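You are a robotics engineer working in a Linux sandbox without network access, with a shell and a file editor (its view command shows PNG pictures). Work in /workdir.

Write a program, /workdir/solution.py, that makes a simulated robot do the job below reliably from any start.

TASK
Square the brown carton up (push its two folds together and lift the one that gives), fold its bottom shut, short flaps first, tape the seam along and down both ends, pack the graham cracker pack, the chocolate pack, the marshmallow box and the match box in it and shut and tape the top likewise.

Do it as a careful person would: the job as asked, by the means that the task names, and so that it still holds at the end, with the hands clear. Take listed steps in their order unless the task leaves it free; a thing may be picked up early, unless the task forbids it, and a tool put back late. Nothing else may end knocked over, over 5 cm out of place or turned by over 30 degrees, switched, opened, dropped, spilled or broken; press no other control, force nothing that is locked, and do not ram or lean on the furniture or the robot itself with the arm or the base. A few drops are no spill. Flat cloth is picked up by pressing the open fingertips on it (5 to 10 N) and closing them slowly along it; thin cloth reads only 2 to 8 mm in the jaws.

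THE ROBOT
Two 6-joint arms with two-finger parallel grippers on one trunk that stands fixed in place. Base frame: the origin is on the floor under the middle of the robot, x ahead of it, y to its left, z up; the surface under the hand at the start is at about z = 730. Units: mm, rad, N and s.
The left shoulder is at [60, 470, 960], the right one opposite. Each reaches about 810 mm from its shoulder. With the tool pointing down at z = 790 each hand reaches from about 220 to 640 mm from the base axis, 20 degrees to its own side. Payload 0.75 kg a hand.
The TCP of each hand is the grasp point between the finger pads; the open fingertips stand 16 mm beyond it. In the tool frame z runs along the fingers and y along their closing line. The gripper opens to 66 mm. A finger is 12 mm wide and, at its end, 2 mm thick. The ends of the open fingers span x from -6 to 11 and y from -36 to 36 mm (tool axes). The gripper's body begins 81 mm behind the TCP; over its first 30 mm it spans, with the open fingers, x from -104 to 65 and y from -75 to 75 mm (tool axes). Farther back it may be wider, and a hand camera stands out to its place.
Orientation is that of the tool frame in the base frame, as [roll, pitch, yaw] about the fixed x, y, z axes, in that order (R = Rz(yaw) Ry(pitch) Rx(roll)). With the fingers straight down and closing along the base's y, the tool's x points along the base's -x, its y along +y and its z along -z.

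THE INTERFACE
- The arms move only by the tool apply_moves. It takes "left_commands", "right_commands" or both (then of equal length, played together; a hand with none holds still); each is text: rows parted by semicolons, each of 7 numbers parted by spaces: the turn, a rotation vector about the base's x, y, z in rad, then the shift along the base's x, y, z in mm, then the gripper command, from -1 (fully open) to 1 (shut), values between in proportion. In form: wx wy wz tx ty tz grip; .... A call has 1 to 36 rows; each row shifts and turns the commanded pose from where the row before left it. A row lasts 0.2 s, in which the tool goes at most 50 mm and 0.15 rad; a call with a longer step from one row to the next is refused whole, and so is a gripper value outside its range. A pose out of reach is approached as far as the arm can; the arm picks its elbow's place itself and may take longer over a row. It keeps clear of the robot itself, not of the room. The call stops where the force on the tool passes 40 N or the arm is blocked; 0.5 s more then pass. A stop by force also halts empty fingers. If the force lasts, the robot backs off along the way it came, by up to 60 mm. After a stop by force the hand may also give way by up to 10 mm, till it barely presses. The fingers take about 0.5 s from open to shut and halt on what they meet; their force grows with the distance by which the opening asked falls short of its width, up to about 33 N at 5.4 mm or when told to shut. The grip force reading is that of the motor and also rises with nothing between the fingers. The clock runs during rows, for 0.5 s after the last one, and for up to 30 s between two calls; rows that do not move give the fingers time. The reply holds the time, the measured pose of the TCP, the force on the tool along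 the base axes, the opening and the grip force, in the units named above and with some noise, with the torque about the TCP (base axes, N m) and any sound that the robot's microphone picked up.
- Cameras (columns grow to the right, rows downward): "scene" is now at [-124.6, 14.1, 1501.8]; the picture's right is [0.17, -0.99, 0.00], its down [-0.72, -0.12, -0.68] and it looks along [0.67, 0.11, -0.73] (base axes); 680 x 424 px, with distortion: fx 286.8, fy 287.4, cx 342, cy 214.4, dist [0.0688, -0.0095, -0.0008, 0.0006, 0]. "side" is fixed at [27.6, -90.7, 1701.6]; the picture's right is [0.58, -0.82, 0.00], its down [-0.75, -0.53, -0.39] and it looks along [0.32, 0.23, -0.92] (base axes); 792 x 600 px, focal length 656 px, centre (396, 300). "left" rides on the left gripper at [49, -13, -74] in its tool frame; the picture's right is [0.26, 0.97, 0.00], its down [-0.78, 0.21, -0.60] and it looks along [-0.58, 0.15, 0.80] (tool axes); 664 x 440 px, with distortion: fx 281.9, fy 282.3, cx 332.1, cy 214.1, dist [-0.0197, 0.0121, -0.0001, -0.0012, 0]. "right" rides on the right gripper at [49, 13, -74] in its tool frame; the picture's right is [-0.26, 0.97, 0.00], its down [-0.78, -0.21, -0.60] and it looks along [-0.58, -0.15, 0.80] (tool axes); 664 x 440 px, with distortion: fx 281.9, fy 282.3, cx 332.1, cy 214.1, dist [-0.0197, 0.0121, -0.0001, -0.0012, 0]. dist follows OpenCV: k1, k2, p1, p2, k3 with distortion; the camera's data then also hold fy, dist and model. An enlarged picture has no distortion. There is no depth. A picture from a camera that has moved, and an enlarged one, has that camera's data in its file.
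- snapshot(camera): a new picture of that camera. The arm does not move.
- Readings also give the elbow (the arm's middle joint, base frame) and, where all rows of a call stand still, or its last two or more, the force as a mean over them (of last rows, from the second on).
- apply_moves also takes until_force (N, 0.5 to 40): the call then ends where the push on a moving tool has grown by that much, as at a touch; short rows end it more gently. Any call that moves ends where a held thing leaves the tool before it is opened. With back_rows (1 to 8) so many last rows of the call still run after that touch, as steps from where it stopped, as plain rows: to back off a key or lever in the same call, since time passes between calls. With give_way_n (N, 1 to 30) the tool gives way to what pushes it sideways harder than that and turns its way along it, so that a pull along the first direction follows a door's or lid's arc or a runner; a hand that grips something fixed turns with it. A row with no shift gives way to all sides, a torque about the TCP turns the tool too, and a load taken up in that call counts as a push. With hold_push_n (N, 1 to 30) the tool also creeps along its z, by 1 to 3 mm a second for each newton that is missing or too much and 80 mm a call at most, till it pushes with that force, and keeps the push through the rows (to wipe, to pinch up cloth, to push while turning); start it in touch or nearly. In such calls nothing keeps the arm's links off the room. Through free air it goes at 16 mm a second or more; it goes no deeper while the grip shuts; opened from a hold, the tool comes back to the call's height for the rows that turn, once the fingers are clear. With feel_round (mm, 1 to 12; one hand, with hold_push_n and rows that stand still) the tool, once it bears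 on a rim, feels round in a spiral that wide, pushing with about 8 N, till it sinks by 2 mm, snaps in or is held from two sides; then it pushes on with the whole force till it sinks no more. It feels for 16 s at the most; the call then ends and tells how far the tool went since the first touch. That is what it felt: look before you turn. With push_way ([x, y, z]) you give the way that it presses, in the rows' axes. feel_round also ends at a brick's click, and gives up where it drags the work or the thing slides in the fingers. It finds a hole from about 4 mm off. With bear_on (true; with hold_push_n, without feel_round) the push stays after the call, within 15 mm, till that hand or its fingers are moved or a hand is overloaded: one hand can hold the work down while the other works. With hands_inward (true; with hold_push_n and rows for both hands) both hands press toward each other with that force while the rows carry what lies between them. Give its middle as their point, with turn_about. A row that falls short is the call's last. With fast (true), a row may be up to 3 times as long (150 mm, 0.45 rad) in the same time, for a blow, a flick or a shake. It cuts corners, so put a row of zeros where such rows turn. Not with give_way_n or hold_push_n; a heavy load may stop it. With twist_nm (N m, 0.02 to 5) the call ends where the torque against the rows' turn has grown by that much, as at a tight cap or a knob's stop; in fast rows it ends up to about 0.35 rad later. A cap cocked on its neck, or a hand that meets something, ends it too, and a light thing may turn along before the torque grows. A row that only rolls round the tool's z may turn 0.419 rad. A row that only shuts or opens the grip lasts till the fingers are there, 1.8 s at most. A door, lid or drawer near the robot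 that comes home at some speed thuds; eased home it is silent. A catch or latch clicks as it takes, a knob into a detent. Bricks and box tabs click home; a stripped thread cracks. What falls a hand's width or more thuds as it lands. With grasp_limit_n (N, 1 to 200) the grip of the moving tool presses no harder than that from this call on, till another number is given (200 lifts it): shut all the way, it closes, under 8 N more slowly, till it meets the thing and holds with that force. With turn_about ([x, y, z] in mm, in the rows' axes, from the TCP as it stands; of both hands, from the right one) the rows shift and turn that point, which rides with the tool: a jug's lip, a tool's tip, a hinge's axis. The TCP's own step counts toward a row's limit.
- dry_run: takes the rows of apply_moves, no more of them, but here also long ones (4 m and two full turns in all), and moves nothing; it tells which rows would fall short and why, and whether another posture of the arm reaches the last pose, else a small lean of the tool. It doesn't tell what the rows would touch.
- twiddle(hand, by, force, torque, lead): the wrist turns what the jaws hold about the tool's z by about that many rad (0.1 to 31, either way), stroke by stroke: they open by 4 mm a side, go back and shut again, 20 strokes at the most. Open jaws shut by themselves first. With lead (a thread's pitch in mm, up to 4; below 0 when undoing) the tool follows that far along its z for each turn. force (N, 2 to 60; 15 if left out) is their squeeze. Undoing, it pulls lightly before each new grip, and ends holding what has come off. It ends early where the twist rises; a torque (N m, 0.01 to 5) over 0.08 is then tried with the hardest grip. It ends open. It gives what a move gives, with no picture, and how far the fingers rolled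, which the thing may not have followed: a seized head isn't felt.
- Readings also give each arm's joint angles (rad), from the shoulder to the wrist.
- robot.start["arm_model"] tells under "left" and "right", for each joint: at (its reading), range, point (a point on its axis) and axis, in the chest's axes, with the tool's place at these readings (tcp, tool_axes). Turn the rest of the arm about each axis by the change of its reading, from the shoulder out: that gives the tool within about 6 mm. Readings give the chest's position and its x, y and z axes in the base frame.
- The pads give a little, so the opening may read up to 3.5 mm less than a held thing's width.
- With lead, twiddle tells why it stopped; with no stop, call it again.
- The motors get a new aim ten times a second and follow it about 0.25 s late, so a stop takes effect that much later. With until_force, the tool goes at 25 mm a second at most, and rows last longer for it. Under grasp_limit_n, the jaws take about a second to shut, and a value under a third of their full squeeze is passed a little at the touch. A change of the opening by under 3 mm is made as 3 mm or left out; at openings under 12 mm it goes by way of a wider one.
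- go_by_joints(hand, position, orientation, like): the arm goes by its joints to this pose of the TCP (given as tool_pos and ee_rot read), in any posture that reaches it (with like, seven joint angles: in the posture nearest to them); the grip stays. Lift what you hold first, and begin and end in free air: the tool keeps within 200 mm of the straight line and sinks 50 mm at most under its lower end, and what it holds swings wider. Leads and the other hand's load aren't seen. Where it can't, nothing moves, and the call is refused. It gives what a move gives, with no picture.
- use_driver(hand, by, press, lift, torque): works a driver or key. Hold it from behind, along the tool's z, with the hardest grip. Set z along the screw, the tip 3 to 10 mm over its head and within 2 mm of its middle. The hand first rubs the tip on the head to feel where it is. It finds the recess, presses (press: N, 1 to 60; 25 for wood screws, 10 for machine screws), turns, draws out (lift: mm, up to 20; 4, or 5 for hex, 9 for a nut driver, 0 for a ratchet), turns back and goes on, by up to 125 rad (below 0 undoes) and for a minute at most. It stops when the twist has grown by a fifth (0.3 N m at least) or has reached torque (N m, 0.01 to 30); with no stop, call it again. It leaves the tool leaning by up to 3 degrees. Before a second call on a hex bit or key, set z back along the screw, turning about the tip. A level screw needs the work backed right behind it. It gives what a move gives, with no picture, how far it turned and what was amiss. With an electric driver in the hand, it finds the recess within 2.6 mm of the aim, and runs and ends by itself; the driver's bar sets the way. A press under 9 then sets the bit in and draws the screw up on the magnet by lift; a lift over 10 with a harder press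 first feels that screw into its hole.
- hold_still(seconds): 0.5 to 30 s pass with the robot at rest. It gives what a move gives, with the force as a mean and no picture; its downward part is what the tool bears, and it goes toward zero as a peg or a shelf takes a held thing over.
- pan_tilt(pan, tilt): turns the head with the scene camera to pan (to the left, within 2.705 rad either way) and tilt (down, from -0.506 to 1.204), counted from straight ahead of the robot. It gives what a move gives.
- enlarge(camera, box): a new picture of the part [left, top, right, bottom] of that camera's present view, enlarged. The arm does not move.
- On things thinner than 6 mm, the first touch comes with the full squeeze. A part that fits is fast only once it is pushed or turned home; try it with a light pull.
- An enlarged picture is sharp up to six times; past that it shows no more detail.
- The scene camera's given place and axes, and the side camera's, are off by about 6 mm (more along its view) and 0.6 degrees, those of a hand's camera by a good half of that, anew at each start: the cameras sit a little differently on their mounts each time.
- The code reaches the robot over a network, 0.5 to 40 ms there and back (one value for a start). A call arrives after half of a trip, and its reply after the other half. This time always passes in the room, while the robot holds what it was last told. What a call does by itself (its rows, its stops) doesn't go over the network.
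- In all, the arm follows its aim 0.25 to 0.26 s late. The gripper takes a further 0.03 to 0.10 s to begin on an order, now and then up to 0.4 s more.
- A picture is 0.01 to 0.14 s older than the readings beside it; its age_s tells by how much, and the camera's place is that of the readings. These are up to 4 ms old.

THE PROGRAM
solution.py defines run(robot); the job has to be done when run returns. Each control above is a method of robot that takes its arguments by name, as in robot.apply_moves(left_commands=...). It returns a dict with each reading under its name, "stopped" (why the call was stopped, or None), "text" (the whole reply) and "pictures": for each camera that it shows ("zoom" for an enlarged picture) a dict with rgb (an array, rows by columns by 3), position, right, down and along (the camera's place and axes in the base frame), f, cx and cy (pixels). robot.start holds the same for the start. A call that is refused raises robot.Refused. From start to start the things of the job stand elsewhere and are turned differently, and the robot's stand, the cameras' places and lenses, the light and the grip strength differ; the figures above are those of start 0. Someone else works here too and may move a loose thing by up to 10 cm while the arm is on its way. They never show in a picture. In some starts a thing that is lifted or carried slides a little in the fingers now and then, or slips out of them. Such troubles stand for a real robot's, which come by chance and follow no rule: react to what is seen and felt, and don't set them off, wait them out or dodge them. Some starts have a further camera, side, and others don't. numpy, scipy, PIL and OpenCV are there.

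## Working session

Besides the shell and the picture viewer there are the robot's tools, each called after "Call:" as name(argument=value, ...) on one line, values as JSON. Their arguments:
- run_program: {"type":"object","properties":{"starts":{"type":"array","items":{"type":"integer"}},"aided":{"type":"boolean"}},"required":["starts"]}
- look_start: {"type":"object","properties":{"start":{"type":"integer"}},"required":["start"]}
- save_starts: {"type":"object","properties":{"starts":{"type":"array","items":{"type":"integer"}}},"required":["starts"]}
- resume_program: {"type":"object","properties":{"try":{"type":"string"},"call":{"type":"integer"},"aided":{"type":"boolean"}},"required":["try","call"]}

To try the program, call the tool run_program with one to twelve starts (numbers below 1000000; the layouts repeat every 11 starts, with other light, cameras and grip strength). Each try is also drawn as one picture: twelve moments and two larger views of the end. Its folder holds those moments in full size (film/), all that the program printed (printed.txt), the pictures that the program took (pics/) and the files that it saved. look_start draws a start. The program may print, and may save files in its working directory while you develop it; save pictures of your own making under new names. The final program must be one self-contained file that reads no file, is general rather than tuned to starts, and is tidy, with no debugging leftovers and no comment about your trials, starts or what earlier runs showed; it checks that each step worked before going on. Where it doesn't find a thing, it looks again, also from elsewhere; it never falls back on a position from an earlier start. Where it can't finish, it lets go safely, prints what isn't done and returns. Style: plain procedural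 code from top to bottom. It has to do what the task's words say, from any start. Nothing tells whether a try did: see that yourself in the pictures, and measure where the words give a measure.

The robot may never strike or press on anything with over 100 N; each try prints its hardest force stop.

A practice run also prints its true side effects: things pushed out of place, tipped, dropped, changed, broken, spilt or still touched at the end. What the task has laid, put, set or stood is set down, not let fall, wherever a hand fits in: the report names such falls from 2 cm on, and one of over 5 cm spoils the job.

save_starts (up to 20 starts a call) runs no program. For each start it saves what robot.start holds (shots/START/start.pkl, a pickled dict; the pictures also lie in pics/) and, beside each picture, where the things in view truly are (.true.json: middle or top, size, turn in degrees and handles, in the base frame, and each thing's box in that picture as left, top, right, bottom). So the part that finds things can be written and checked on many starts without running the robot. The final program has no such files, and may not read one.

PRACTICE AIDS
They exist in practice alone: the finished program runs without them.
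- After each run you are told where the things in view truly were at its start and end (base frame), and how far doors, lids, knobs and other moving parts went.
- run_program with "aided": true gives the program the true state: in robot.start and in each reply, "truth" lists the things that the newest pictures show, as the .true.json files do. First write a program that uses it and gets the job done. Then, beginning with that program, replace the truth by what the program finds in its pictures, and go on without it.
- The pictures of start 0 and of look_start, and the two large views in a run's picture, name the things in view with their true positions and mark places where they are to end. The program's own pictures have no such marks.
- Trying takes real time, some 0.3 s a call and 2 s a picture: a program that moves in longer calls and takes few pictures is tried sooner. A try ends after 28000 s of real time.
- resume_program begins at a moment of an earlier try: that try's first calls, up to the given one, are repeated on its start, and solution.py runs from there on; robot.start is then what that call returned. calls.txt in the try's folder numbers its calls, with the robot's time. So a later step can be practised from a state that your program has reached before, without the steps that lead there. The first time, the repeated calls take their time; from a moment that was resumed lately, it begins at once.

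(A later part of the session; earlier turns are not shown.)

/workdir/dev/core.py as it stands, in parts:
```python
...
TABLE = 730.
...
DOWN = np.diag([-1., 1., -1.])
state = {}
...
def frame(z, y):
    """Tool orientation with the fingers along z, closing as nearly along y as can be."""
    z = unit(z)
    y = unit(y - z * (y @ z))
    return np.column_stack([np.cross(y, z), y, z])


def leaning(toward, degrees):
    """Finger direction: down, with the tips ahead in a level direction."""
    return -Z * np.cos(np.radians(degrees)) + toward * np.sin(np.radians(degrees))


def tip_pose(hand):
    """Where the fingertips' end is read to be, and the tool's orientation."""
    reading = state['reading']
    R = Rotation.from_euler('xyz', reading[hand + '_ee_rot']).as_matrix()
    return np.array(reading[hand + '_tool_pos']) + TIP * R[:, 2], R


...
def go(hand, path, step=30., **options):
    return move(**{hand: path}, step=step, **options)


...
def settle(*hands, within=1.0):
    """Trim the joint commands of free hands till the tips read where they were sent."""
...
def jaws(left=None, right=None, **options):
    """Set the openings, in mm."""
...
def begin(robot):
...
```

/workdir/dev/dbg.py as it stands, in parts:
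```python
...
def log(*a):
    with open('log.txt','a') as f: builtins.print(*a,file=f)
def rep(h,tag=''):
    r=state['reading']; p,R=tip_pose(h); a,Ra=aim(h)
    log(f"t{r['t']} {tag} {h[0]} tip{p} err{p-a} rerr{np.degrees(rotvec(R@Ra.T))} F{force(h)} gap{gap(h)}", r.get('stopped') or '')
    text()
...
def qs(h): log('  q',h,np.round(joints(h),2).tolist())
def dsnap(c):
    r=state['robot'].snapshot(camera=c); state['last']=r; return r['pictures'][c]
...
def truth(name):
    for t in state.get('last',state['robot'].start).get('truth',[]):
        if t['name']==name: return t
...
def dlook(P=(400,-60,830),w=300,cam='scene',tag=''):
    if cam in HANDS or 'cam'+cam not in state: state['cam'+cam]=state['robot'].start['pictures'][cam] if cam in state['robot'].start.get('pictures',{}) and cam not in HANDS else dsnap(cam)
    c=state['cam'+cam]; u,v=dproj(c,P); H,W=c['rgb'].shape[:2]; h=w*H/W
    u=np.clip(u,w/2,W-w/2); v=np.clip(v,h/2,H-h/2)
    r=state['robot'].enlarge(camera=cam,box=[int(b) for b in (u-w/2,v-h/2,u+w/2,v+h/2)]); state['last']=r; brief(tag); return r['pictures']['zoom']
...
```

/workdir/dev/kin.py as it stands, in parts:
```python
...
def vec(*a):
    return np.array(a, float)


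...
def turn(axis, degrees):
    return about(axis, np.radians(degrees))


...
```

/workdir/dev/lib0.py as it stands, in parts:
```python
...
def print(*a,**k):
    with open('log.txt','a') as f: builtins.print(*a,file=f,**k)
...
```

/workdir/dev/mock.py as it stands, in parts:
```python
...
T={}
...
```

```bash
cd /workdir && cat dev/dbg.py dev/mk.sh dev/last.sh dev/mock.py dev/sq.py dev/e5.py dev/gn.py dev/e6.py
```

```text
# ---- dev only
import builtins, pickle, time
np.set_printoptions(precision=1, suppress=True, linewidth=200)
def log(*a):
    with open('log.txt','a') as f: builtins.print(*a,file=f)
def rep(h,tag=''):
    r=state['reading']; p,R=tip_pose(h); a,Ra=aim(h)
    log(f"t{r['t']} {tag} {h[0]} tip{p} err{p-a} rerr{np.degrees(rotvec(R@Ra.T))} F{force(h)} gap{gap(h)}", r.get('stopped') or '')
    text()
def text():
    for l in state['reading'].get('text','').split('\n'):
        if l and not l.startswith(('t:','left','right','chest','head','stops so','stopped')): log('   TEXT',l[:200])
def qs(h): log('  q',h,np.round(joints(h),2).tolist())
def dsnap(c):
    r=state['robot'].snapshot(camera=c); state['last']=r; return r['pictures'][c]
def dproj(c,P):
    P=np.asarray(P,float)-c['position']; x=P@c['right']/(P@c['along']); y=P@c['down']/(P@c['along'])
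    return np.stack([c['cx']+c['f']*x,c['cy']+c.get('fy',c['f'])*y],-1)
def truth(name):
    for t in state.get('last',state['robot'].start).get('truth',[]):
        if t['name']==name: return t
def brief(tag=''):
    o=[]
    for t in state['last'].get('truth',[]):
        n=t['name'].replace('brown carton','')
        if n=='': o.append(f"C{[int(v) for v in t['centre']]} yaw{t['yaw']:g} tilt{t['tilt']:g}")
        elif 'now' in t: o.append(f"{''.join(w[0] for w in n.split())}={t['now']:.0f}")
        elif 'gun' in n: o.append(f"gun{[int(v) for v in t['centre']]} yaw{t['yaw']:g} tilt{t['tilt']:g}")
    log('   T',tag,' '.join(o))
def dlook(P=(400,-60,830),w=300,cam='scene',tag=''):
    if cam in HANDS or 'cam'+cam not in state: state['cam'+cam]=state['robot'].start['pictures'][cam] if cam in state['robot'].start.get('pictures',{}) and cam not in HANDS else dsnap(cam)
    c=state['cam'+cam]; u,v=dproj(c,P); H,W=c['rgb'].shape[:2]; h=w*H/W
    u=np.clip(u,w/2,W-w/2); v=np.clip(v,h/2,H-h/2)
    r=state['robot'].enlarge(camera=cam,box=[int(b) for b in (u-w/2,v-h/2,u+w/2,v+h/2)]); state['last']=r; brief(tag); return r['pictures']['zoom']
def near(h,p,z,y):
    best=None
    for s in (1,-1):
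        R=frame(z,s*np.asarray(y)); q=inverse(h,p-TIP*R[:,2],R,state[h]['q'])
        if q is None: continue
        c=np.abs(q-state[h]['q'])[3:].sum()
        if best is None or c<best[0]: best=(c,R)
    return best[1]
#!/bin/bash
cd /workdir; cat dev/kin.py dev/core.py dev/dbg.py "$@" > solution.py; python3 -m py_compile solution.py
#!/bin/bash
# usage: last.sh cols scale pattern ; env W N M R
cd /workdir; R=${R:-$(ls -d runs/* | sort | tail -1)}; echo $R
cat $R/log.txt 2>/dev/null | cut -c1-${W:-190} | tail -${N:-200}; grep -A12 Traceback $R/printed.txt 2>/dev/null | tail -8
F=$(ls $R/pics/*.png | grep -v /000_ | grep -E "${3:-zoom}" | tail -${M:-24}); [ -n "$F" ] && python3 dev/mont.py pics/m.png ${1:-3} ${2:-0.7} $F; true
import sys,pickle,json,glob,os,numpy as np,traceback
st=int(sys.argv[1]) if len(sys.argv)>1 else 10
os.makedirs('/tmp/mock',exist_ok=True); os.chdir('/tmp/mock')
if os.path.exists('log.txt'): os.remove('log.txt')
G={}; exec(compile(open('/workdir/solution.py').read(),'solution.py','exec'),G)
start=pickle.load(open(f'/workdir/shots/{st}/start.pkl','rb'))
T={}
for f in glob.glob(f'/workdir/shots/{st}/pics/*.true.json'):
    for t in json.load(open(f))['things']: T[t['name']]=t
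if 'red tape gun' not in T: T['red tape gun']=dict(name='red tape gun',centre=[474,-416,759],yaw=10,tilt=0)
start['truth']=list(T.values())
class Rb:
    class Refused(Exception): pass
    def __init__(s): s.start=start; s.r=dict(start); s.r['stopped']=None; s.r['text']=''; s.n=0
    def apply_moves(s,**k):
        s.n+=1
        for h in('left','right'):
            if h+'_commands' in k:
                A=np.array([[float(x) for x in r.split()] for r in k[h+'_commands'].split(';')])
                if np.linalg.norm(A[:,3:6],axis=1).max()>50 or np.linalg.norm(A[:,:3],axis=1).max()>.15: print('ROW TOO LONG',np.linalg.norm(A[:,3:6],axis=1).max(),np.linalg.norm(A[:,:3],axis=1).max(),traceback.extract_stack()[2:5])
                q=G['state'][h]['q']; p,R=G['forward'](h,q); p=p.copy(); p[2]=max(p[2],731-16*R[2,2])
                s.r[h+'_tool_pos']=list(p); s.r[h+'_ee_rot']=list(G['Rotation'].from_matrix(R).as_euler('xyz'))
                s.r[h+'_joint angles']=list(np.insert(q*G['JOINT_SIGN'][h],2,0)); s.r[h+'_finger_gap']=G['state'][h]['gap']
        s.r['t']=round(s.r['t']+.5+.2*len(A),1); return dict(s.r)
    def enlarge(s,camera,box): r=dict(s.r); r['pictures']={'zoom':start['pictures'][camera]}; return r
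    def __getattr__(s,n): return lambda **k: dict(s.r)
rb=Rb(); G['run'](rb); print('mock ok',rb.n,'calls',rb.r['t'],'s')
if len(sys.argv)>2: print(open('log.txt').read())
def table_touch(h):
    zs=[]
    for k in range(14):
        shift(h,-1.5*Z); zs.append(tip(h)[2])
        if tip(h)[2]-aim(h)[0][2]>4: break
    return tip(h)[2]
def edge_frame(d,lean):
    R=frame(leaning(d,lean),np.cross(Z,d))
    return R if R[:,0]@d>0 else R@np.diag([-1,-1,1])
def ang():
    dsnap('scene'); t=truth('brown carton left wall') or truth('brown carton right wall'); return t['now'] if t else 180-truth('brown carton back wall')['now']
def carton():
    t=truth('brown carton'); C=vec(*t['centre'][:2],TABLE); e=turn(Z,t['yaw'])@X; return C,e,np.cross(Z,e)
def square(upto=80,show=False):
    C,e,n=carton(); L=C-115*e; F=C+275*e
    RL=edge_frame(e,18); RR=near('right',F+30*Z,leaning(-e,25),e); oR=-33*RR[:,1]*np.sign(RR[:,1]@e)
    jaws(0,66)
    move(left=[(L-13*e+100*Z,RL),(L-13*e+12*Z,RL)],right=[(F+oR+16*e+100*Z,RR),(F+oR+16*e+12*Z,RR)]); settle(*HANDS)
    zl=table_touch('left'); zr=table_touch('right')-oR[2]
    go('right',(F+oR+12*e+(zr-TABLE+10)*Z,RR),step=5); settle('right',within=0.6)
    for k in range(20):
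        shift('right',-2.5*e)
        if (tip('right')-aim('right')[0])@e>3.5: break
    P0=tip('right'); log('contact',P0-oR,zr); H=P0-160*e-5.6*Z
    def arc(th,s): a=np.radians(th); return H+(160-s)*(np.cos(a)*e+np.sin(a)*Z)
    pl=aim('left')[0]
    move(left=[(pl+9*e,RL),(pl+16*e,RL)],right=[(arc(4,12),RR),(arc(8,22),RR)],step=3); rep('right'); rep('left'); log(ang())
    move(left=[(pl+15*e,RL),(pl+12*e,RL)],right=[(arc(14,20),RR),(arc(22,16),RR)],step=4); rep('right'); rep('left'); log(ang())
    RL2=edge_frame(e,30)
    move(left=(pl+2*Z+6*e,RL2),right=(arc(30,14),RR),step=10); rep('left')
    go('right',[(arc(th,12),RR) for th in list(range(40,91,10))+[94]],step=8); log(ang())
    pl,RL=aim('left'); go('left',[(pl-14*e+1*Z,RL),(pl+12*Z-30*e,RL)],step=4); log(ang()); go('left',[(pl+220*Z-150*e,RL),(vec(300,450,1000),RL)],step=20); dlook(tag='left away')
    return H,oR,RR,arc,e,n
def run(robot):
    begin(robot)
    H,oR,RR,arc,e,n=square(); th0=94
    for top,wait in ((150,0),(150,30),(150,0),(163,0)):
        go('right',[(arc(th,0)-6*Z,RR) for th in list(range(th0+5,top,8))+[top]],step=8); rep('right'); dlook(tag='over')
        if wait: robot.hold_still(seconds=wait); robot.hold_still(seconds=wait)
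        go('right',[(arc(th,0),RR) for th in range(top-5,50,-8)],step=6)
        go('right',(arc(50,-30),RR),step=6); a=ang(); dlook(tag='free')
        if a<55: log('too flat'); break
        C=carton()[0]; H+=e*((C+115*e+oR-H)@e+1)
        th0=int(a); go('right',[(arc(a-4,-10),RR),(arc(a-2,0)-4*Z,RR)],step=6)
    go('right',(arc(50,-30),RR),step=6); robot.hold_still(seconds=30); log(ang())
def gun():
    t=truth('red tape gun'); return vec(*t['centre']),turn(Z,t['yaw'])
ROLLER=vec(141.5,-50.5,0); GRASP=vec(-95,-18,0)
def in_gun(gam): return turn(Y,-(90-gam))@DOWN
def gpose(roller,G,gam=None):
    R=G@in_gun(state['gam'] if gam is None else gam); return roller+G@(GRASP-ROLLER)+TIP*R[:,2],R
def gun_in_tool():
    t=truth('red tape gun'); p,R=tip_pose('right'); p=p-TIP*R[:,2]
    c=R.T@(vec(*t['centre'])-p); s=f'gun centre in tool {c}'
    if 'handles' in t: s+=f" handle {R.T@(vec(*t['handles'][0])-p)}"
    log(s,'tilt',t['tilt'],'yaw',t['yaw']); return np.degrees(np.arctan2(-c[0],c[2]))
def take_gun():
    go('right',(vec(300,-300,1050),DOWN)); dsnap('scene'); dsnap('right')
    c,Rg=gun(); P=c+Rg@GRASP; R=Rg@DOWN
    go('right',[(P+100*Z,R),(P+45*Z,R)]); go('right',(P-14*Z,R),step=10); settle('right')
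    jaws(right=0); ro=c+Rg@ROLLER
    go('right',[(gpose(ro-Rg@X*a*1.5-Z*a/6,Rg@turn(Y,a),90-a)[0],R) for a in (15,30,45,60,75)],step=15)
    shift('right',60*Z); dlook(tip('right')-100*Z,170); state['gam']=gun_in_tool(); log('gamma',state['gam'])
    return c,Rg
def run(robot):
    begin(robot); go('left',(vec(330,330,1000),DOWN)); c,Rg=take_gun()
    G=turn(Y,90); ro=vec(400,-170,850)
    go('right',[gpose(vec(450,-300,850),turn(Y,90)),gpose(ro,G)],step=20); rep('right'); qs('right'); dlook(ro+100*Z,200); gun_in_tool(); dlook(ro+20*Z,50); dsnap('right')
    for a in (60,120,180,-60):
        if a<0: go('right',[gpose(ro,turn(Z,90)@G),gpose(ro,G)],step=30)
        go('right',gpose(ro,turn(Z,a)@G),step=30); dlook(ro+20*Z,50); gun_in_tool()
```

View /workdir/start0/pics/000_side.png

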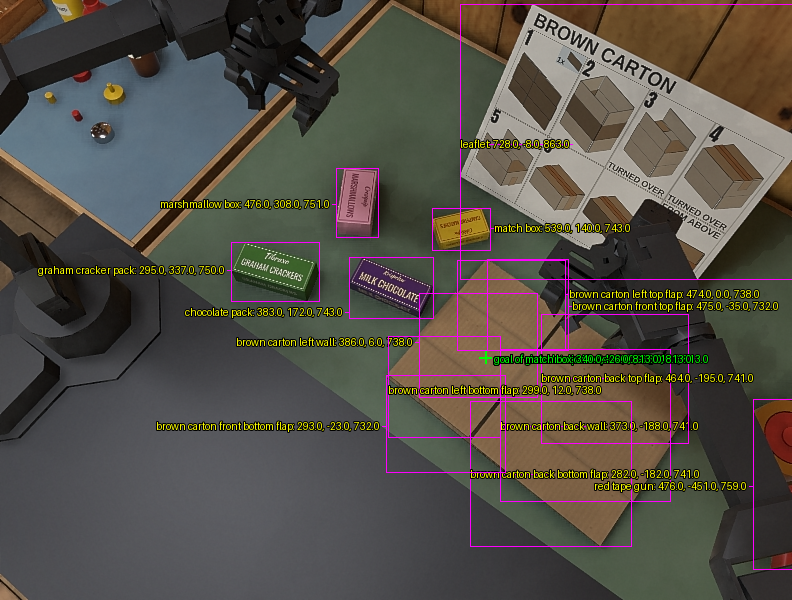

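```bash
cd /workdir && ls runs runs/024_start10 runs/024_start10/* | head -80; python3 -c "
import json
d=json.load(open('shots/0/pics/000_scene.true.json'))
for t in d['things']: print(t)
"
```

```text
runs/024_start10/calls.txt
runs/024_start10/film.png
runs/024_start10/log.txt
runs/024_start10/printed.txt
runs/024_start10/solution.py

runs:
002_start0
003_start0
004_start0
005_start0
006_start0
007_start0
008_start0
009_start0
010_start9
011_start9
012_start0
012_start5
012_start8
013_start10
014_start10
015_start10
016_start10
017_start10
018_start10
019_start10
020_start10
021_start10
022_start10
023_start10
024_start10

runs/024_start10:
calls.txt
film
film.png
log.txt
pics
printed.txt
solution.py

runs/024_start10/film:
00_0s.png
01_0s.png
02_5s.png
03_5s.png
04_5s.png
05_5s.png
06_11s.png
07_11s.png
08_17s.png
09_17s.png
10_19s.png
11_19s.png

runs/024_start10/pics:
000_left.json
000_left.png
000_right.json
000_right.png
000_scene.json
000_scene.png
000_side.json
000_side.png
006_scene.json
006_scene.png
007_right.json
007_right.png
016_zoom.json
016_zoom.png
{'name': 'brown carton', 'centre': [384.0, -29.0, 732.0], 'size': [230.0, 101.0, 4.0], 'yaw': -94.0, 'tilt': 0, 'foot_top_z': [730.0, 733.0]}
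{'name': 'graham cracker pack', 'centre': [295.0, 337.0, 750.0], 'size': [125.0, 55.0, 40.0], 'yaw': -72.0, 'tilt': 0, 'foot_top_z': [730.0, 770.0], 'box': [239, 256, 284, 284]}
{'name': 'brown carton inside', 'top': [340.0, -26.0, 813.0], 'size': [218.0, 148.0], 'yaw': -94.0}
{'name': 'chocolate pack', 'centre': [383.0, 172.0, 743.0], 'size': [125.0, 50.0, 26.0], 'yaw': -79.0, 'tilt': 0, 'foot_top_z': [730.0, 756.0], 'box': [302, 245, 342, 263]}
{'name': 'marshmallow box', 'centre': [476.0, 308.0, 751.0], 'size': [105.0, 56.0, 42.0], 'yaw': -150.0, 'tilt': 0, 'foot_top_z': [730.0, 772.0], 'box': [277, 210, 302, 243]}
{'name': 'match box', 'centre': [539.0, 140.0, 743.0], 'size': [85.0, 48.0, 26.0], 'yaw': 140.0, 'tilt': 0, 'foot_top_z': [730.0, 756.0], 'box': [327, 208, 354, 232]}
{'name': 'brown carton back wall', 'centre': [373.0, -188.0, 741.0], 'moves': 'turns', 'axis': [-1.0, 0.07, 0.0], 'pivot': [365.0, -303.0, 739.0], 'now': 178.0, 'shut_open': [90.0, 0.0], 'box': [397, 253, 481, 299]}
{'name': 'brown carton back top flap', 'centre': [464.0, -195.0, 741.0], 'handles': [[496.0, -197.0, 741.0]], 'moves': 'turns', 'axis': [0.07, 1.0, 0.0], 'pivot': [424.0, -192.0, 741.0], 'now': 0.0, 'shut_open': [90.0, 0.0], 'box': [402, 234, 476, 267]}
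{'name': 'brown carton left wall', 'centre': [386.0, 6.0, 738.0], 'moves': 'turns', 'axis': [-1.0, 0.07, 0.0], 'pivot': [381.0, -74.0, 739.0], 'now': 2.0, 'shut_open': [90.0, 0.0], 'box': [345, 245, 401, 279]}
{'name': 'brown carton front top flap', 'centre': [475.0, -35.0, 732.0], 'handles': [[507.0, -37.0, 732.0]], 'moves': 'turns', 'axis': [-0.07, -1.0, 0.0], 'pivot': [435.0, -32.0, 732.0], 'now': 0.0, 'shut_open': [90.0, 0.0], 'box': [358, 227, 404, 254]}
{'name': 'brown carton left top flap', 'centre': [474.0, 0.0, 738.0], 'handles': [[506.0, -2.0, 738.0]], 'moves': 'turns', 'axis': [0.07, 1.0, -0.03], 'pivot': [433.0, 3.0, 738.0], 'now': 0.0, 'shut_open': [90.0, 0.0], 'box': [353, 228, 402, 254]}
{'name': 'brown carton back bottom flap', 'centre': [282.0, -182.0, 741.0], 'handles': [[247.0, -217.0, 741.0]], 'moves': 'turns', 'axis': [-0.07, -1.0, 0.0], 'pivot': [323.0, -185.0, 741.0], 'now': 0.0, 'shut_open': [90.0, 0.0], 'box': [395, 281, 482, 327]}
{'name': 'brown carton front bottom flap', 'centre': [293.0, -23.0, 732.0], 'handles': [[263.0, 17.0, 732.0]], 'moves': 'turns', 'axis': [0.07, 1.0, 0.0], 'pivot': [334.0, -25.0, 732.0], 'now': 0.0, 'shut_open': [90.0, 0.0], 'box': [340, 282, 419, 313]}
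{'name': 'brown carton left bottom flap', 'centre': [299.0, 12.0, 738.0], 'handles': [[265.0, -11.0, 739.0]], 'moves': 'turns', 'axis': [-0.07, -1.0, 0.03], 'pivot': [340.0, 9.0, 738.0], 'now': 0.0, 'shut_open': [90.0, 0.0], 'box': [340, 270, 397, 305]}
{'name': 'leaflet', 'centre': [728.0, -8.0, 863.0], 'size': [420.0, 193.0, 265.0], 'yaw': -90.0, 'tilt': 0, 'foot_top_z': [730.0, 995.0], 'box': [329, 117, 460, 214]}
{'name': 'red tape gun', 'centre': [476.0, -451.0, 759.0], 'size': [307.0, 125.0, 58.0], 'yaw': 14.0, 'tilt': 0, 'foot_top_z': [730.0, 788.0], 'handles': [[389.0, -491.0, 759.0]], 'box': [496, 212, 572, 306]}
```

```bash
cd /workdir && cat runs/024_start10/log.txt; python3 dev/mont.py pics/m.png 2 1.0 runs/024_start10/pics/007_right.png runs/024_start10/pics/016_zoom.png; ls pics; cat dev/mont.py dev/geo.py
```

```text
t19.3  r tip[ 437.2 -437.4  913.1] err[-3.7  2.7 -3.4] rerr[-2.3 13.   0.7] F[ 0.  -0.1 -8. ] gap21.9 
   T  C[460, 10, 732] yaw-90 tilt0 gun[468, -413, 858] yaw10 tilt48 rbf=-0 bw=178 bbf=0 btf=0 lbf=0 lw=2 fbf=0
{'name': 'red tape gun', 'centre': [468.0, -413.0, 858.0], 'size': [307.0, 125.0, 58.0], 'yaw': 10.0, 'tilt': 48, 'foot_top_z': [723.0, 992.0], 'handles': [[409.0, -441.0, 927.0]]}
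all_scene.png
m.png
m2.png
import sys,glob,os
from PIL import Image, ImageDraw
# usage: mont.py out cols scale files...
out,cols,scale=sys.argv[1],int(sys.argv[2]),float(sys.argv[3]); fs=sys.argv[4:]
ims=[Image.open(f).convert('RGB') for f in fs]
ims=[i.resize((int(i.width*scale),int(i.height*scale)),Image.LANCZOS) if scale!=1 else i for i in ims]
w=max(i.width for i in ims);h=max(i.height for i in ims)
W=Image.new('RGB',(w*cols,h*((len(ims)+cols-1)//cols)))
for k,(i,f) in enumerate(zip(ims,fs)):
    ImageDraw.Draw(i).text((3,3),os.path.basename(f),fill=(255,255,0)); W.paste(i,(w*(k%cols),h*(k//cols)))
W.save(out)
import numpy as np, json, cv2
from PIL import Image
def cam(path):
    c=json.load(open(path.replace('.png','.json')))
    for k in('position','right','down','along'): c[k]=np.array(c[k])
    c['rgb']=np.array(Image.open(path).convert('RGB')); return c
def ray(c,uv):
    uv=np.asarray(uv,float).reshape(-1,2)
    K=np.array([[c['f'],0,c['cx']],[0,c.get('fy',c['f']),c['cy']],[0,0,1]])
    xy=cv2.undistortPoints(uv.reshape(-1,1,2),K,np.array(c.get('dist',[0]*5),float)).reshape(-1,2)
    return xy[:,:1]*c['right']+xy[:,1:]*c['down']+c['along']
def onz(c,uv,z):
    d=ray(c,uv); return c['position']+d*((z-c['position'][2])/d[:,2])[:,None]
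def project(c,P):
    P=np.asarray(P,float).reshape(-1,3)-c['position']
    Q=np.stack([P@c['right'],P@c['down'],P@c['along']],-1)
    K=np.array([[c['f'],0,c['cx']],[0,c.get('fy',c['f']),c['cy']],[0,0,1]])
    return cv2.projectPoints(Q,np.zeros(3),np.zeros(3),K,np.array(c.get('dist',[0]*5),float))[0].reshape(-1,2)
def ortho(c,cx,cy,yaw,w,h,z,s=3):
    a=np.radians(yaw); X,Y=np.meshgrid(np.arange(-w/2,w/2,1/s),-np.arange(-h/2,h/2,1/s))
    P=np.stack([cx+X*np.cos(a)-Y*np.sin(a),cy+X*np.sin(a)+Y*np.cos(a),X*0+z],-1)
    uv=project(c,P).reshape(X.shape+(2,)).astype(np.float32)
    im=cv2.remap(c['rgb'],uv[...,0],uv[...,1],cv2.INTER_LINEAR)
    for x in range(int(-w/2/20)*20,int(w/2),20):
        u=int((x+w/2)*s); im[:,u]=im[:,u]*0.7+70; cv2.putText(im,str(x),(u+2,10),0,0.35,(255,255,0))
    for y in range(int(-h/2/20)*20,int(h/2),20):
        v=int((-y+h/2)*s)
        if v<im.shape[0]: im[v]=im[v]*0.7+70; cv2.putText(im,str(y),(2,v-2),0,0.35,(255,255,0))
    return im
```

View /workdir/pics/m.png

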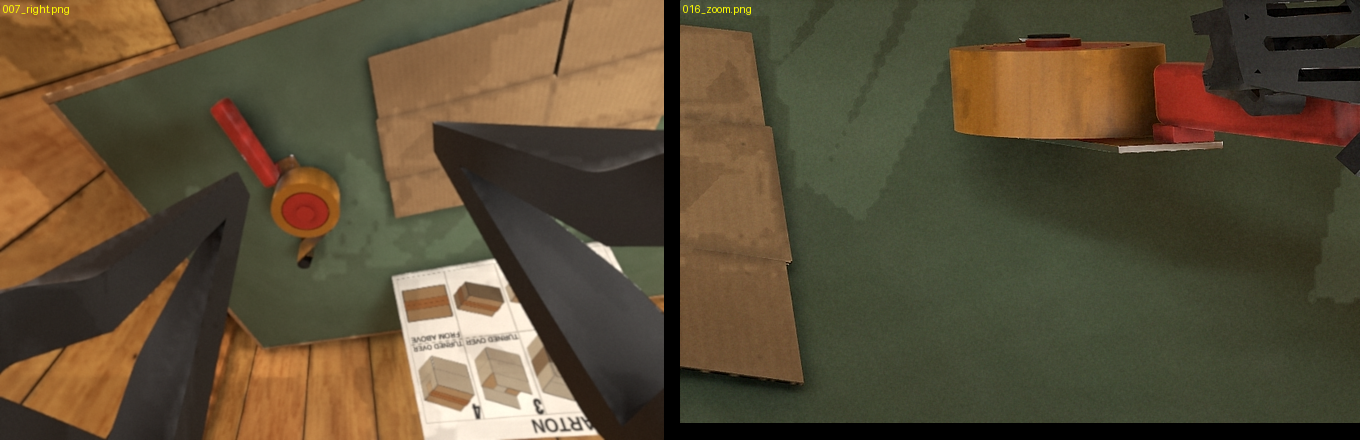

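```bash
cd /workdir
cat > dev/gn.py <<'E'
def gun():
    t=truth('red tape gun'); return vec(*t['centre']),t['yaw']
ROLLER=vec(141.5,-50.5,0); GRIP=vec(-54,-18,-19)
def gpose(roller,G): return roller+G@(GRIP-ROLLER),G@DOWN
def gatt(yaw,pitch,roll=90): return turn(Z,yaw)@turn(Y,pitch)@turn(X,roll)
def roller_now():
    p,R=tip_pose('right'); return p+R@DOWN@(ROLLER-GRIP)
def on_nose(xy,G):
    c=abs(G[2,2]); return gpose(vec(*xy[:2],TABLE+29*c+12*np.sqrt(1-c*c)),G)
def gun_in_tool():
    t=truth('red tape gun')
    if not t: return log('no gun')
    p,R=tip_pose('right'); G=R@DOWN
    c=G.T@(vec(*t['centre'])-p)+GRIP; s=f'gun centre off (gun axes) {c}'
    if 'handles' in t: s+=f" handle off {G.T@(vec(*t['handles'][0])-p)+GRIP-vec(-94,-18,0)}"
    log(s,'tilt',t['tilt'],'yaw',t['yaw'])
def take_gun():
    go('right',(vec(300,-300,1050),DOWN)); dsnap('scene'); dsnap('right')
    c,yaw=gun(); Rg=turn(Z,yaw); ro=c+Rg@ROLLER; P,R=gpose(ro,Rg)
    jaws(right=50)
    go('right',[(P+120*Z,R),(P+60*Z,R)]); go('right',(P,R),step=10); settle('right')
    jaws(right=0); rep('right')
    go('right',[on_nose(ro+t*vec(-20,40,0),gatt(yaw-(yaw+10)*t,40*t,90*t)) for t in np.linspace(0.1,1,10)],step=15); rep('right'); qs('right')
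    dlook(ro+60*Z,170); gun_in_tool()
    return ro,yaw
E
cat > dev/e7.py <<'E'
def run(robot):
    begin(robot)
    RL=frame(leaning(-Y,35),X); RL=RL if RL[2,0]>0 else RL@np.diag([-1,-1,1])
    jaws(left=0)
    go('left',[(vec(430,60,900),RL),(vec(430,-60,770),RL)]); go('left',(vec(430,-60,728),RL),step=5); rep('left')
    ro,yaw=take_gun()
    G=gatt(-10,50)
    go('right',[gpose(ro+vec(-20,40,60),G),gpose(vec(560,-170,800),G)],step=20); settle('right'); rep('right'); qs('right')
    dlook(roller_now()+60*Z,170); gun_in_tool(); dsnap('right'); dsnap('left'); dlook(roller_now(),120,'left')
    for z in (775,765,760,755,750,745,740,735):
        go('right',gpose(vec(560,-170,z),G),step=5); rep('right'); log('roller',roller_now(),state['reading']['right_ft_torque'])
    dlook(roller_now(),160,'left'); gun_in_tool()
    for x in (540,510,470,430):
        go('right',gpose(vec(x,-170+(560-x)*0.176,735),G),step=8); rep('right'); log('roller',roller_now(),state['reading']['right_ft_torque'])
        dlook(roller_now(),300,'left'); gun_in_tool()
    dlook(roller_now()+60*Z,170)
    for z in (760,790,830):
        go('right',gpose(vec(430,-147,z),G),step=8); rep('right'); log('roller',roller_now(),state['reading']['right_ft_torque']); dlook(roller_now(),300,'left')
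E
dev/mk.sh dev/gn.py dev/e7.py && python3 -W ignore dev/mock.py 10 v | cut -c1-170 | head -30
```

```text
mock ok 26 calls 47.8 s
t8.5  l tip[430. -60. 731.] err[0. 0. 3.] rerr[ 0. -0. -0.] F[ 0.4 -0.2 -0.6] gap0 
t16.8  r tip[ 423.9 -443.1  740. ] err[0. 0. 0.] rerr[-0.  0.  0.] F[-0.3 -0.2 -0.1] gap0 
t27.2  r tip[ 478.5 -360.1  892.6] err[0. 0. 0.] rerr[ 0. -0. -0.] F[-0.3 -0.2 -0.1] gap0 
  q right [-0.26, 0.71, 1.89, 1.5, 1.62, -0.33]
   T  C[460, 10, 732] yaw-90 tilt0 fbf=0 lbf=0 bbf=0 lw=2 bw=178 rbf=-0 ltf=0 ftf=0 btf=0 gun[474, -416, 759] yaw10 tilt0
gun centre off (gun axes) [  35.9 -116.9   36.9] tilt 0 yaw 10
t31.3  r tip[ 464.1 -133.8  970.7] err[0. 0. 0.] rerr[ 0.  0. -0.] F[-0.3 -0.2 -0.1] gap0 
  q right [0.33, 0.48, 1.95, 1.96, 1.25, -0.05]
   T  C[460, 10, 732] yaw-90 tilt0 fbf=0 lbf=0 bbf=0 lw=2 bw=178 rbf=-0 ltf=0 ftf=0 btf=0 gun[474, -416, 759] yaw10 tilt0
gun centre off (gun axes) [ 145.9 -109.   257.2] tilt 0 yaw 10
   T  C[460, 10, 732] yaw-90 tilt0 fbf=0 lbf=0 bbf=0 lw=2 bw=178 rbf=-0 ltf=0 ftf=0 btf=0 gun[474, -416, 759] yaw10 tilt0
t32.8  r tip[ 464.1 -133.8  945.7] err[0. 0. 0.] rerr[-0.  0. -0.] F[-0.3 -0.2 -0.1] gap0 
roller [ 560. -170.  775.] [0.02, 0.01, 0.0]
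t33.7  r tip[ 464.1 -133.8  935.7] err[ 0. -0.  0.] rerr[-0.  0.  0.] F[-0.3 -0.2 -0.1] gap0 
roller [ 560. -170.  765.] [0.02, 0.01, 0.0]
t34.4  r tip[ 464.1 -133.8  930.7] err[ 0. -0.  0.] rerr[-0. -0. -0.] F[-0.3 -0.2 -0.1] gap0 
roller [ 560. -170.  760.] [0.02, 0.01, 0.0]
t35.1  r tip[ 464.1 -133.8  925.7] err[ 0. -0.  0.] rerr[-0.  0.  0.] F[-0.3 -0.2 -0.1] gap0 
roller [ 560. -170.  755.] [0.02, 0.01, 0.0]
t35.8  r tip[ 464.1 -133.8  920.7] err[ 0. -0.  0.] rerr[-0. -0. -0.] F[-0.3 -0.2 -0.1] gap0 
roller [ 560. -170.  750.] [0.02, 0.01, 0.0]
t36.5  r tip[ 464.1 -133.8  915.7] err[0. 0. 0.] rerr[-0. -0. -0.] F[-0.3 -0.2 -0.1] gap0 
roller [ 560. -170.  745.] [0.02, 0.01, 0.0]
t37.2  r tip[ 464.1 -133.8  910.7] err[0. 0. 0.] rerr[ 0. -0. -0.] F[-0.3 -0.2 -0.1] gap0 
roller [ 560. -170.  740.] [0.02, 0.01, 0.0]
t37.9  r tip[ 464.1 -133.8  905.7] err[0. 0. 0.] rerr[ 0.  0. -0.] F[-0.3 -0.2 -0.1] gap0 
roller [ 560. -170.  735.] [0.02, 0.01, 0.0]
   T  C[460, 10, 732] yaw-90 tilt0 fbf=0 lbf=0 bbf=0 lw=2 bw=178 rbf=-0 ltf=0 ftf=0 btf=0 gun[474, -416, 759] yaw10 tilt0
gun centre off (gun axes) [ 96.1 -67.2 257.2] tilt 0 yaw 10
```

Call:
run_program(starts=[10], aided=true)

```text
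start 10: the program ran to its end; ended at 57 s after 59 calls; force stops 0; side effects: campfire box back is still touched; campfire gun is still touched; picture: runs/025_start10/film.png
truly, at the start (base frame, mm): brown carton middle [460.0, 10.0, 732.0], turned -90.0 degrees; graham cracker pack middle [320.0, 268.0, 750.0], turned 77.0 degrees; brown carton inside top [415.0, 10.0, 813.0], turned -90.0 degrees; chocolate pack middle [426.0, 298.0, 743.0], turned 97.0 degrees; marshmallow box middle [516.0, 245.0, 751.0], turned -89.0 degrees; match box middle [670.0, 260.0, 743.0], turned 36.0 degrees; brown carton front bottom flap middle [369.0, 10.0, 732.0], turned to 0.0 degrees (shut 90.0, open 0.0); brown carton left bottom flap middle [373.0, 45.0, 738.0], turned to 0.0 degrees (shut 90.0, open 0.0); brown carton back bottom flap middle [369.0, -150.0, 741.0], turned to 0.0 degrees (shut 90.0, open 0.0); brown carton left wall middle [460.0, 45.0, 738.0], turned to 2.0 degrees (shut 90.0, open 0.0); brown carton back wall middle [460.0, -150.0, 741.0], turned to 178.0 degrees (shut 90.0, open 0.0); brown carton right bottom flap middle [373.0, -185.0, 735.0], turned to -0.0 degrees (shut 90.0, open 0.0); brown carton left top flap middle [547.0, 45.0, 738.0], turned to 0.0 degrees (shut 90.0, open 0.0); brown carton front top flap middle [551.0, 10.0, 732.0], turned to 0.0 degrees (shut 90.0, open 0.0); brown carton back top flap middle [551.0, -150.0, 741.0], turned to 0.0 degrees (shut 90.0, open 0.0)
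truly, at the end (base frame, mm): brown carton middle [466.0, 0.0, 732.0], turned -89.0 degrees; graham cracker pack middle [320.0, 268.0, 750.0], turned 77.0 degrees; brown carton inside top [421.0, -1.0, 813.0], turned -89.0 degrees; chocolate pack middle [426.0, 298.0, 743.0], turned 97.0 degrees; marshmallow box middle [516.0, 245.0, 751.0], turned -89.0 degrees; match box middle [670.0, 260.0, 743.0], turned 36.0 degrees; red tape gun middle [367.0, -133.0, 956.0], turned -15.0 degrees; brown carton front bottom flap middle [374.0, -1.0, 732.0], turned to 0.0 degrees (shut 90.0, open 0.0); brown carton back wall middle [467.0, -160.0, 741.0], turned to 178.0 degrees (shut 90.0, open 0.0); brown carton back bottom flap middle [376.0, -161.0, 741.0], turned to 0.0 degrees (shut 90.0, open 0.0); brown carton left wall middle [465.0, 35.0, 738.0], turned to 2.0 degrees (shut 90.0, open 0.0); brown carton left bottom flap middle [378.0, 34.0, 738.0], turned to 0.0 degrees (shut 90.0, open 0.0); brown carton right bottom flap middle [380.0, -196.0, 734.0], turned to -0.0 degrees (shut 90.0, open 0.0); brown carton front top flap middle [557.0, 1.0, 732.0], turned to 0.0 degrees (shut 90.0, open 0.0); brown carton back top flap middle [559.0, -159.0, 741.0], turned to 0.5 degrees (shut 90.0, open 0.0); brown carton left top flap middle [553.0, 36.0, 738.0], turned to 0.0 degrees (shut 90.0, open 0.0)
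truly, parts that move: brown carton front bottom flap turns from 90 (shut) to 0 (open) degrees: 0 at the start, 0 to 0 on the way, 0 at the end; brown carton left bottom flap turns from 90 (shut) to 0 (open) degrees: 0 at the start, 0 to 0 on the way, 0 at the end; brown carton back bottom flap turns from 90 (shut) to 0 (open) degrees: 0 at the start, 0 to 0 on the way, 0 at the end; brown carton left wall turns from 90 (shut) to 0 (open) degrees: 2 at the start, 2 to 2 on the way, 2 at the end; brown carton back wall turns from 90 (shut) to 0 (open) degrees: 178 at the start, 178 to 178 on the way, 178 at the end; brown carton right bottom flap turns from 90 (shut) to 0 (open) degrees: -0 at the start, -0 to -0 on the way, -0 at the end; brown carton left top flap turns from 90 (shut) to 0 (open) degrees: 0 at the start, 0 to 0 on the way, 0 at the end; brown carton front top flap turns from 90 (shut) to 0 (open) degrees: 0 at the start, 0 to 0 on the way, 0 at the end
```

```bash
cd /workdir && W=150 dev/last.sh 4 0.6 'zoom|right|left' | grep -v '   T  C'
```

```text
runs/025_start10
t10.6  l tip[433.9 -70.6 754.1] err[  3.9 -10.6  26.1] rerr[-2.  -1.3 -0.3] F[-5.5  8.2 17. ] gap0.0 
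t23.1  r tip[ 423.4 -442.9  740.6] err[-0.6  0.2  0.6] rerr[ 0.1  0.1 -0.3] F[ 5.6  0.9 -0.3] gap21.9 
t33.6  r tip[ 480.4 -361.8  894.1] err[ 1.9 -1.8  1.5] rerr[-0.4 -2.2  0.2] F[ 2.  -0.7  2.5] gap21.9 
  q right [-0.27, 0.71, 1.88, 1.49, 1.62, -0.36]
gun centre off (gun axes) [ -3.8 -10.8  -2.1] handle off [-3.3 -9.7 -7.8] tilt 85 yaw -15.0
t39.2  r tip[ 464.2 -133.9  969.9] err[ 0.2 -0.1 -0.8] rerr[-0.2 -0.2 -0.1] F[ 0.4  0.3 -6.9] gap21.6 
  q right [0.33, 0.48, 1.95, 1.97, 1.25, -0.06]
gun centre off (gun axes) [ -0.9 -12.3  -0.4] handle off [ -0.1 -11.6  -7.5] tilt 85 yaw -18.0
t40.8  r tip[ 465.6 -133.8  946.5] err[1.5 0.  0.9] rerr[ 0.2  0.2 -0.4] F[-5.  -1.2 -0.9] gap21.6 
roller [ 560.8 -170.1  775.5] [-0.03, 0.31, -0.04]
t41.8  r tip[ 465.9 -134.5  936.2] err[ 1.9 -0.7  0.6] rerr[ 0.2  0.3 -0.2] F[-4.8 -0.1 -2.8] gap21.6 
roller [ 560.9 -170.3  765. ] [-0.07, 0.32, -0.08]
t42.5  r tip[ 466.1 -134.6  933.6] err[ 2.  -0.8  3. ] rerr[ 0.3 -0.4 -0.3] F[-5.1 -0.5 -1.1] gap21.6 
roller [ 563.  -170.3  763.4] [-0.06, 0.2, -0.07]
t43.2  r tip[ 466.5 -134.6  931.4] err[ 2.5 -0.8  5.7] rerr[ 0.4 -1.5 -0.2] F[-4.7 -1.5  1.1] gap21.6 
roller [ 566.8 -170.   763.1] [-0.17, -0.05, -0.04]
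t43.9  r tip[ 467.4 -134.5  929.5] err[ 3.4 -0.7  8.8] rerr[ 0.6 -2.6 -0.3] F[-4.8 -2.   3.8] gap21.6 
roller [ 571.  -169.3  763.1] [-0.23, -0.2, -0.08]
t44.6  r tip[ 468.  -134.3  927.3] err[ 3.9 -0.5 11.6] rerr[ 0.9 -3.3 -0.4] F[-4.4 -1.7  5. ] gap21.9 
roller [ 573.2 -168.6  761.8] [-0.2, -0.36, -0.05]
t45.4  r tip[ 468.6 -134.3  924.4] err[ 4.5 -0.5 13.7] rerr[ 0.9 -4.1 -0.4] F[-4.4 -0.7  7. ] gap21.9 
roller [ 576.4 -168.4  760.5] [-0.2, -0.5, -0.05]
t46.1  r tip[ 468.3 -134.2  919.4] err[ 4.2 -0.4 13.7] rerr[ 0.9 -4.2 -0.4] F[-4.4 -0.1  7.9] gap22.4 
roller [ 576.2 -168.4  755.6] [-0.23, -0.54, -0.02]
gun centre off (gun axes) [ -3.6 -10.2  -0.3] handle off [ -2.6 -13.9  -6.4] tilt 87 yaw -15.0
t47.3  r tip[ 448.6 -129.8  918.8] err[ 4.5  0.5 13.1] rerr[ 0.7 -3.6 -0.1] F[ 5.4  1.6 -1.7] gap22.4 
roller [ 555.1 -164.   754.1] [-0.17, -0.51, -0.01]
gun centre off (gun axes) [-4.3 -9.6  0.2] handle off [ -2.4 -15.   -7. ] tilt 86 yaw -15.0
t48.6  r tip[ 418.6 -123.6  917.8] err[ 4.5  1.3 12.2] rerr[ 0.8 -4.2 -0. ] F[ 5.4  2.  -0.5] gap22.4 
roller [ 526.7 -157.6  754.1] [-0.21, -0.56, -0.01]
gun centre off (gun axes) [-4.9 -9.4  0.4] handle off [ -3.1 -15.1  -5.9] tilt 87 yaw -14.0
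t50.4  r tip[ 377.6 -116.4  916.2] err[ 3.5  1.6 10.5] rerr[ 0.6 -4.  -0.5] F[ 4.9  1.9 -1.8] gap22.7 
roller [ 484.8 -151.8  752.2] [-0.24, -0.6, 0.02]
gun centre off (gun axes) [-5.3 -8.7  0.2] handle off [ -3.4 -14.7  -5.2] tilt 87 yaw -15.0
t52.2  r tip[ 337.8 -108.8  915.6] err[ 3.8  2.2 10. ] rerr[ 0.8 -3.7 -0.2] F[ 4.5  2.  -1. ] gap22.7 
roller [ 444.3 -142.9  750.9] [-0.22, -0.62, 0.03]
gun centre off (gun axes) [-6.  -8.3  0.2] handle off [ -3.9 -16.1  -4.7] tilt 87 yaw -14.0
t53.6  r tip[ 334.1 -109.2  930.4] err[ 0.1  1.6 -0.3] rerr[-0.1 -0.6  0.1] F[ 3.8  1.5 -5.7] gap21.9 
roller [ 431.9 -145.6  760.8] [0.13, -0.06, -0.02]
t54.9  r tip[ 332.  -109.2  954.8] err[-2.1  1.6 -5.8] rerr[-0.5  1.   0.2] F[ 3.1  3.  -8.7] gap21.9 
roller [ 425.2 -146.4  782.9] [0.17, 0.24, 0.0]
t56.5  r tip[ 332.8 -108.5  994.4] err[-1.3  2.3 -6.2] rerr[-0.4  1.1  0.3] F[-0.4 -1.  -8.8] gap21.6 
roller [ 425.7 -145.4  822.3] [0.22, 0.24, 0.02]
```

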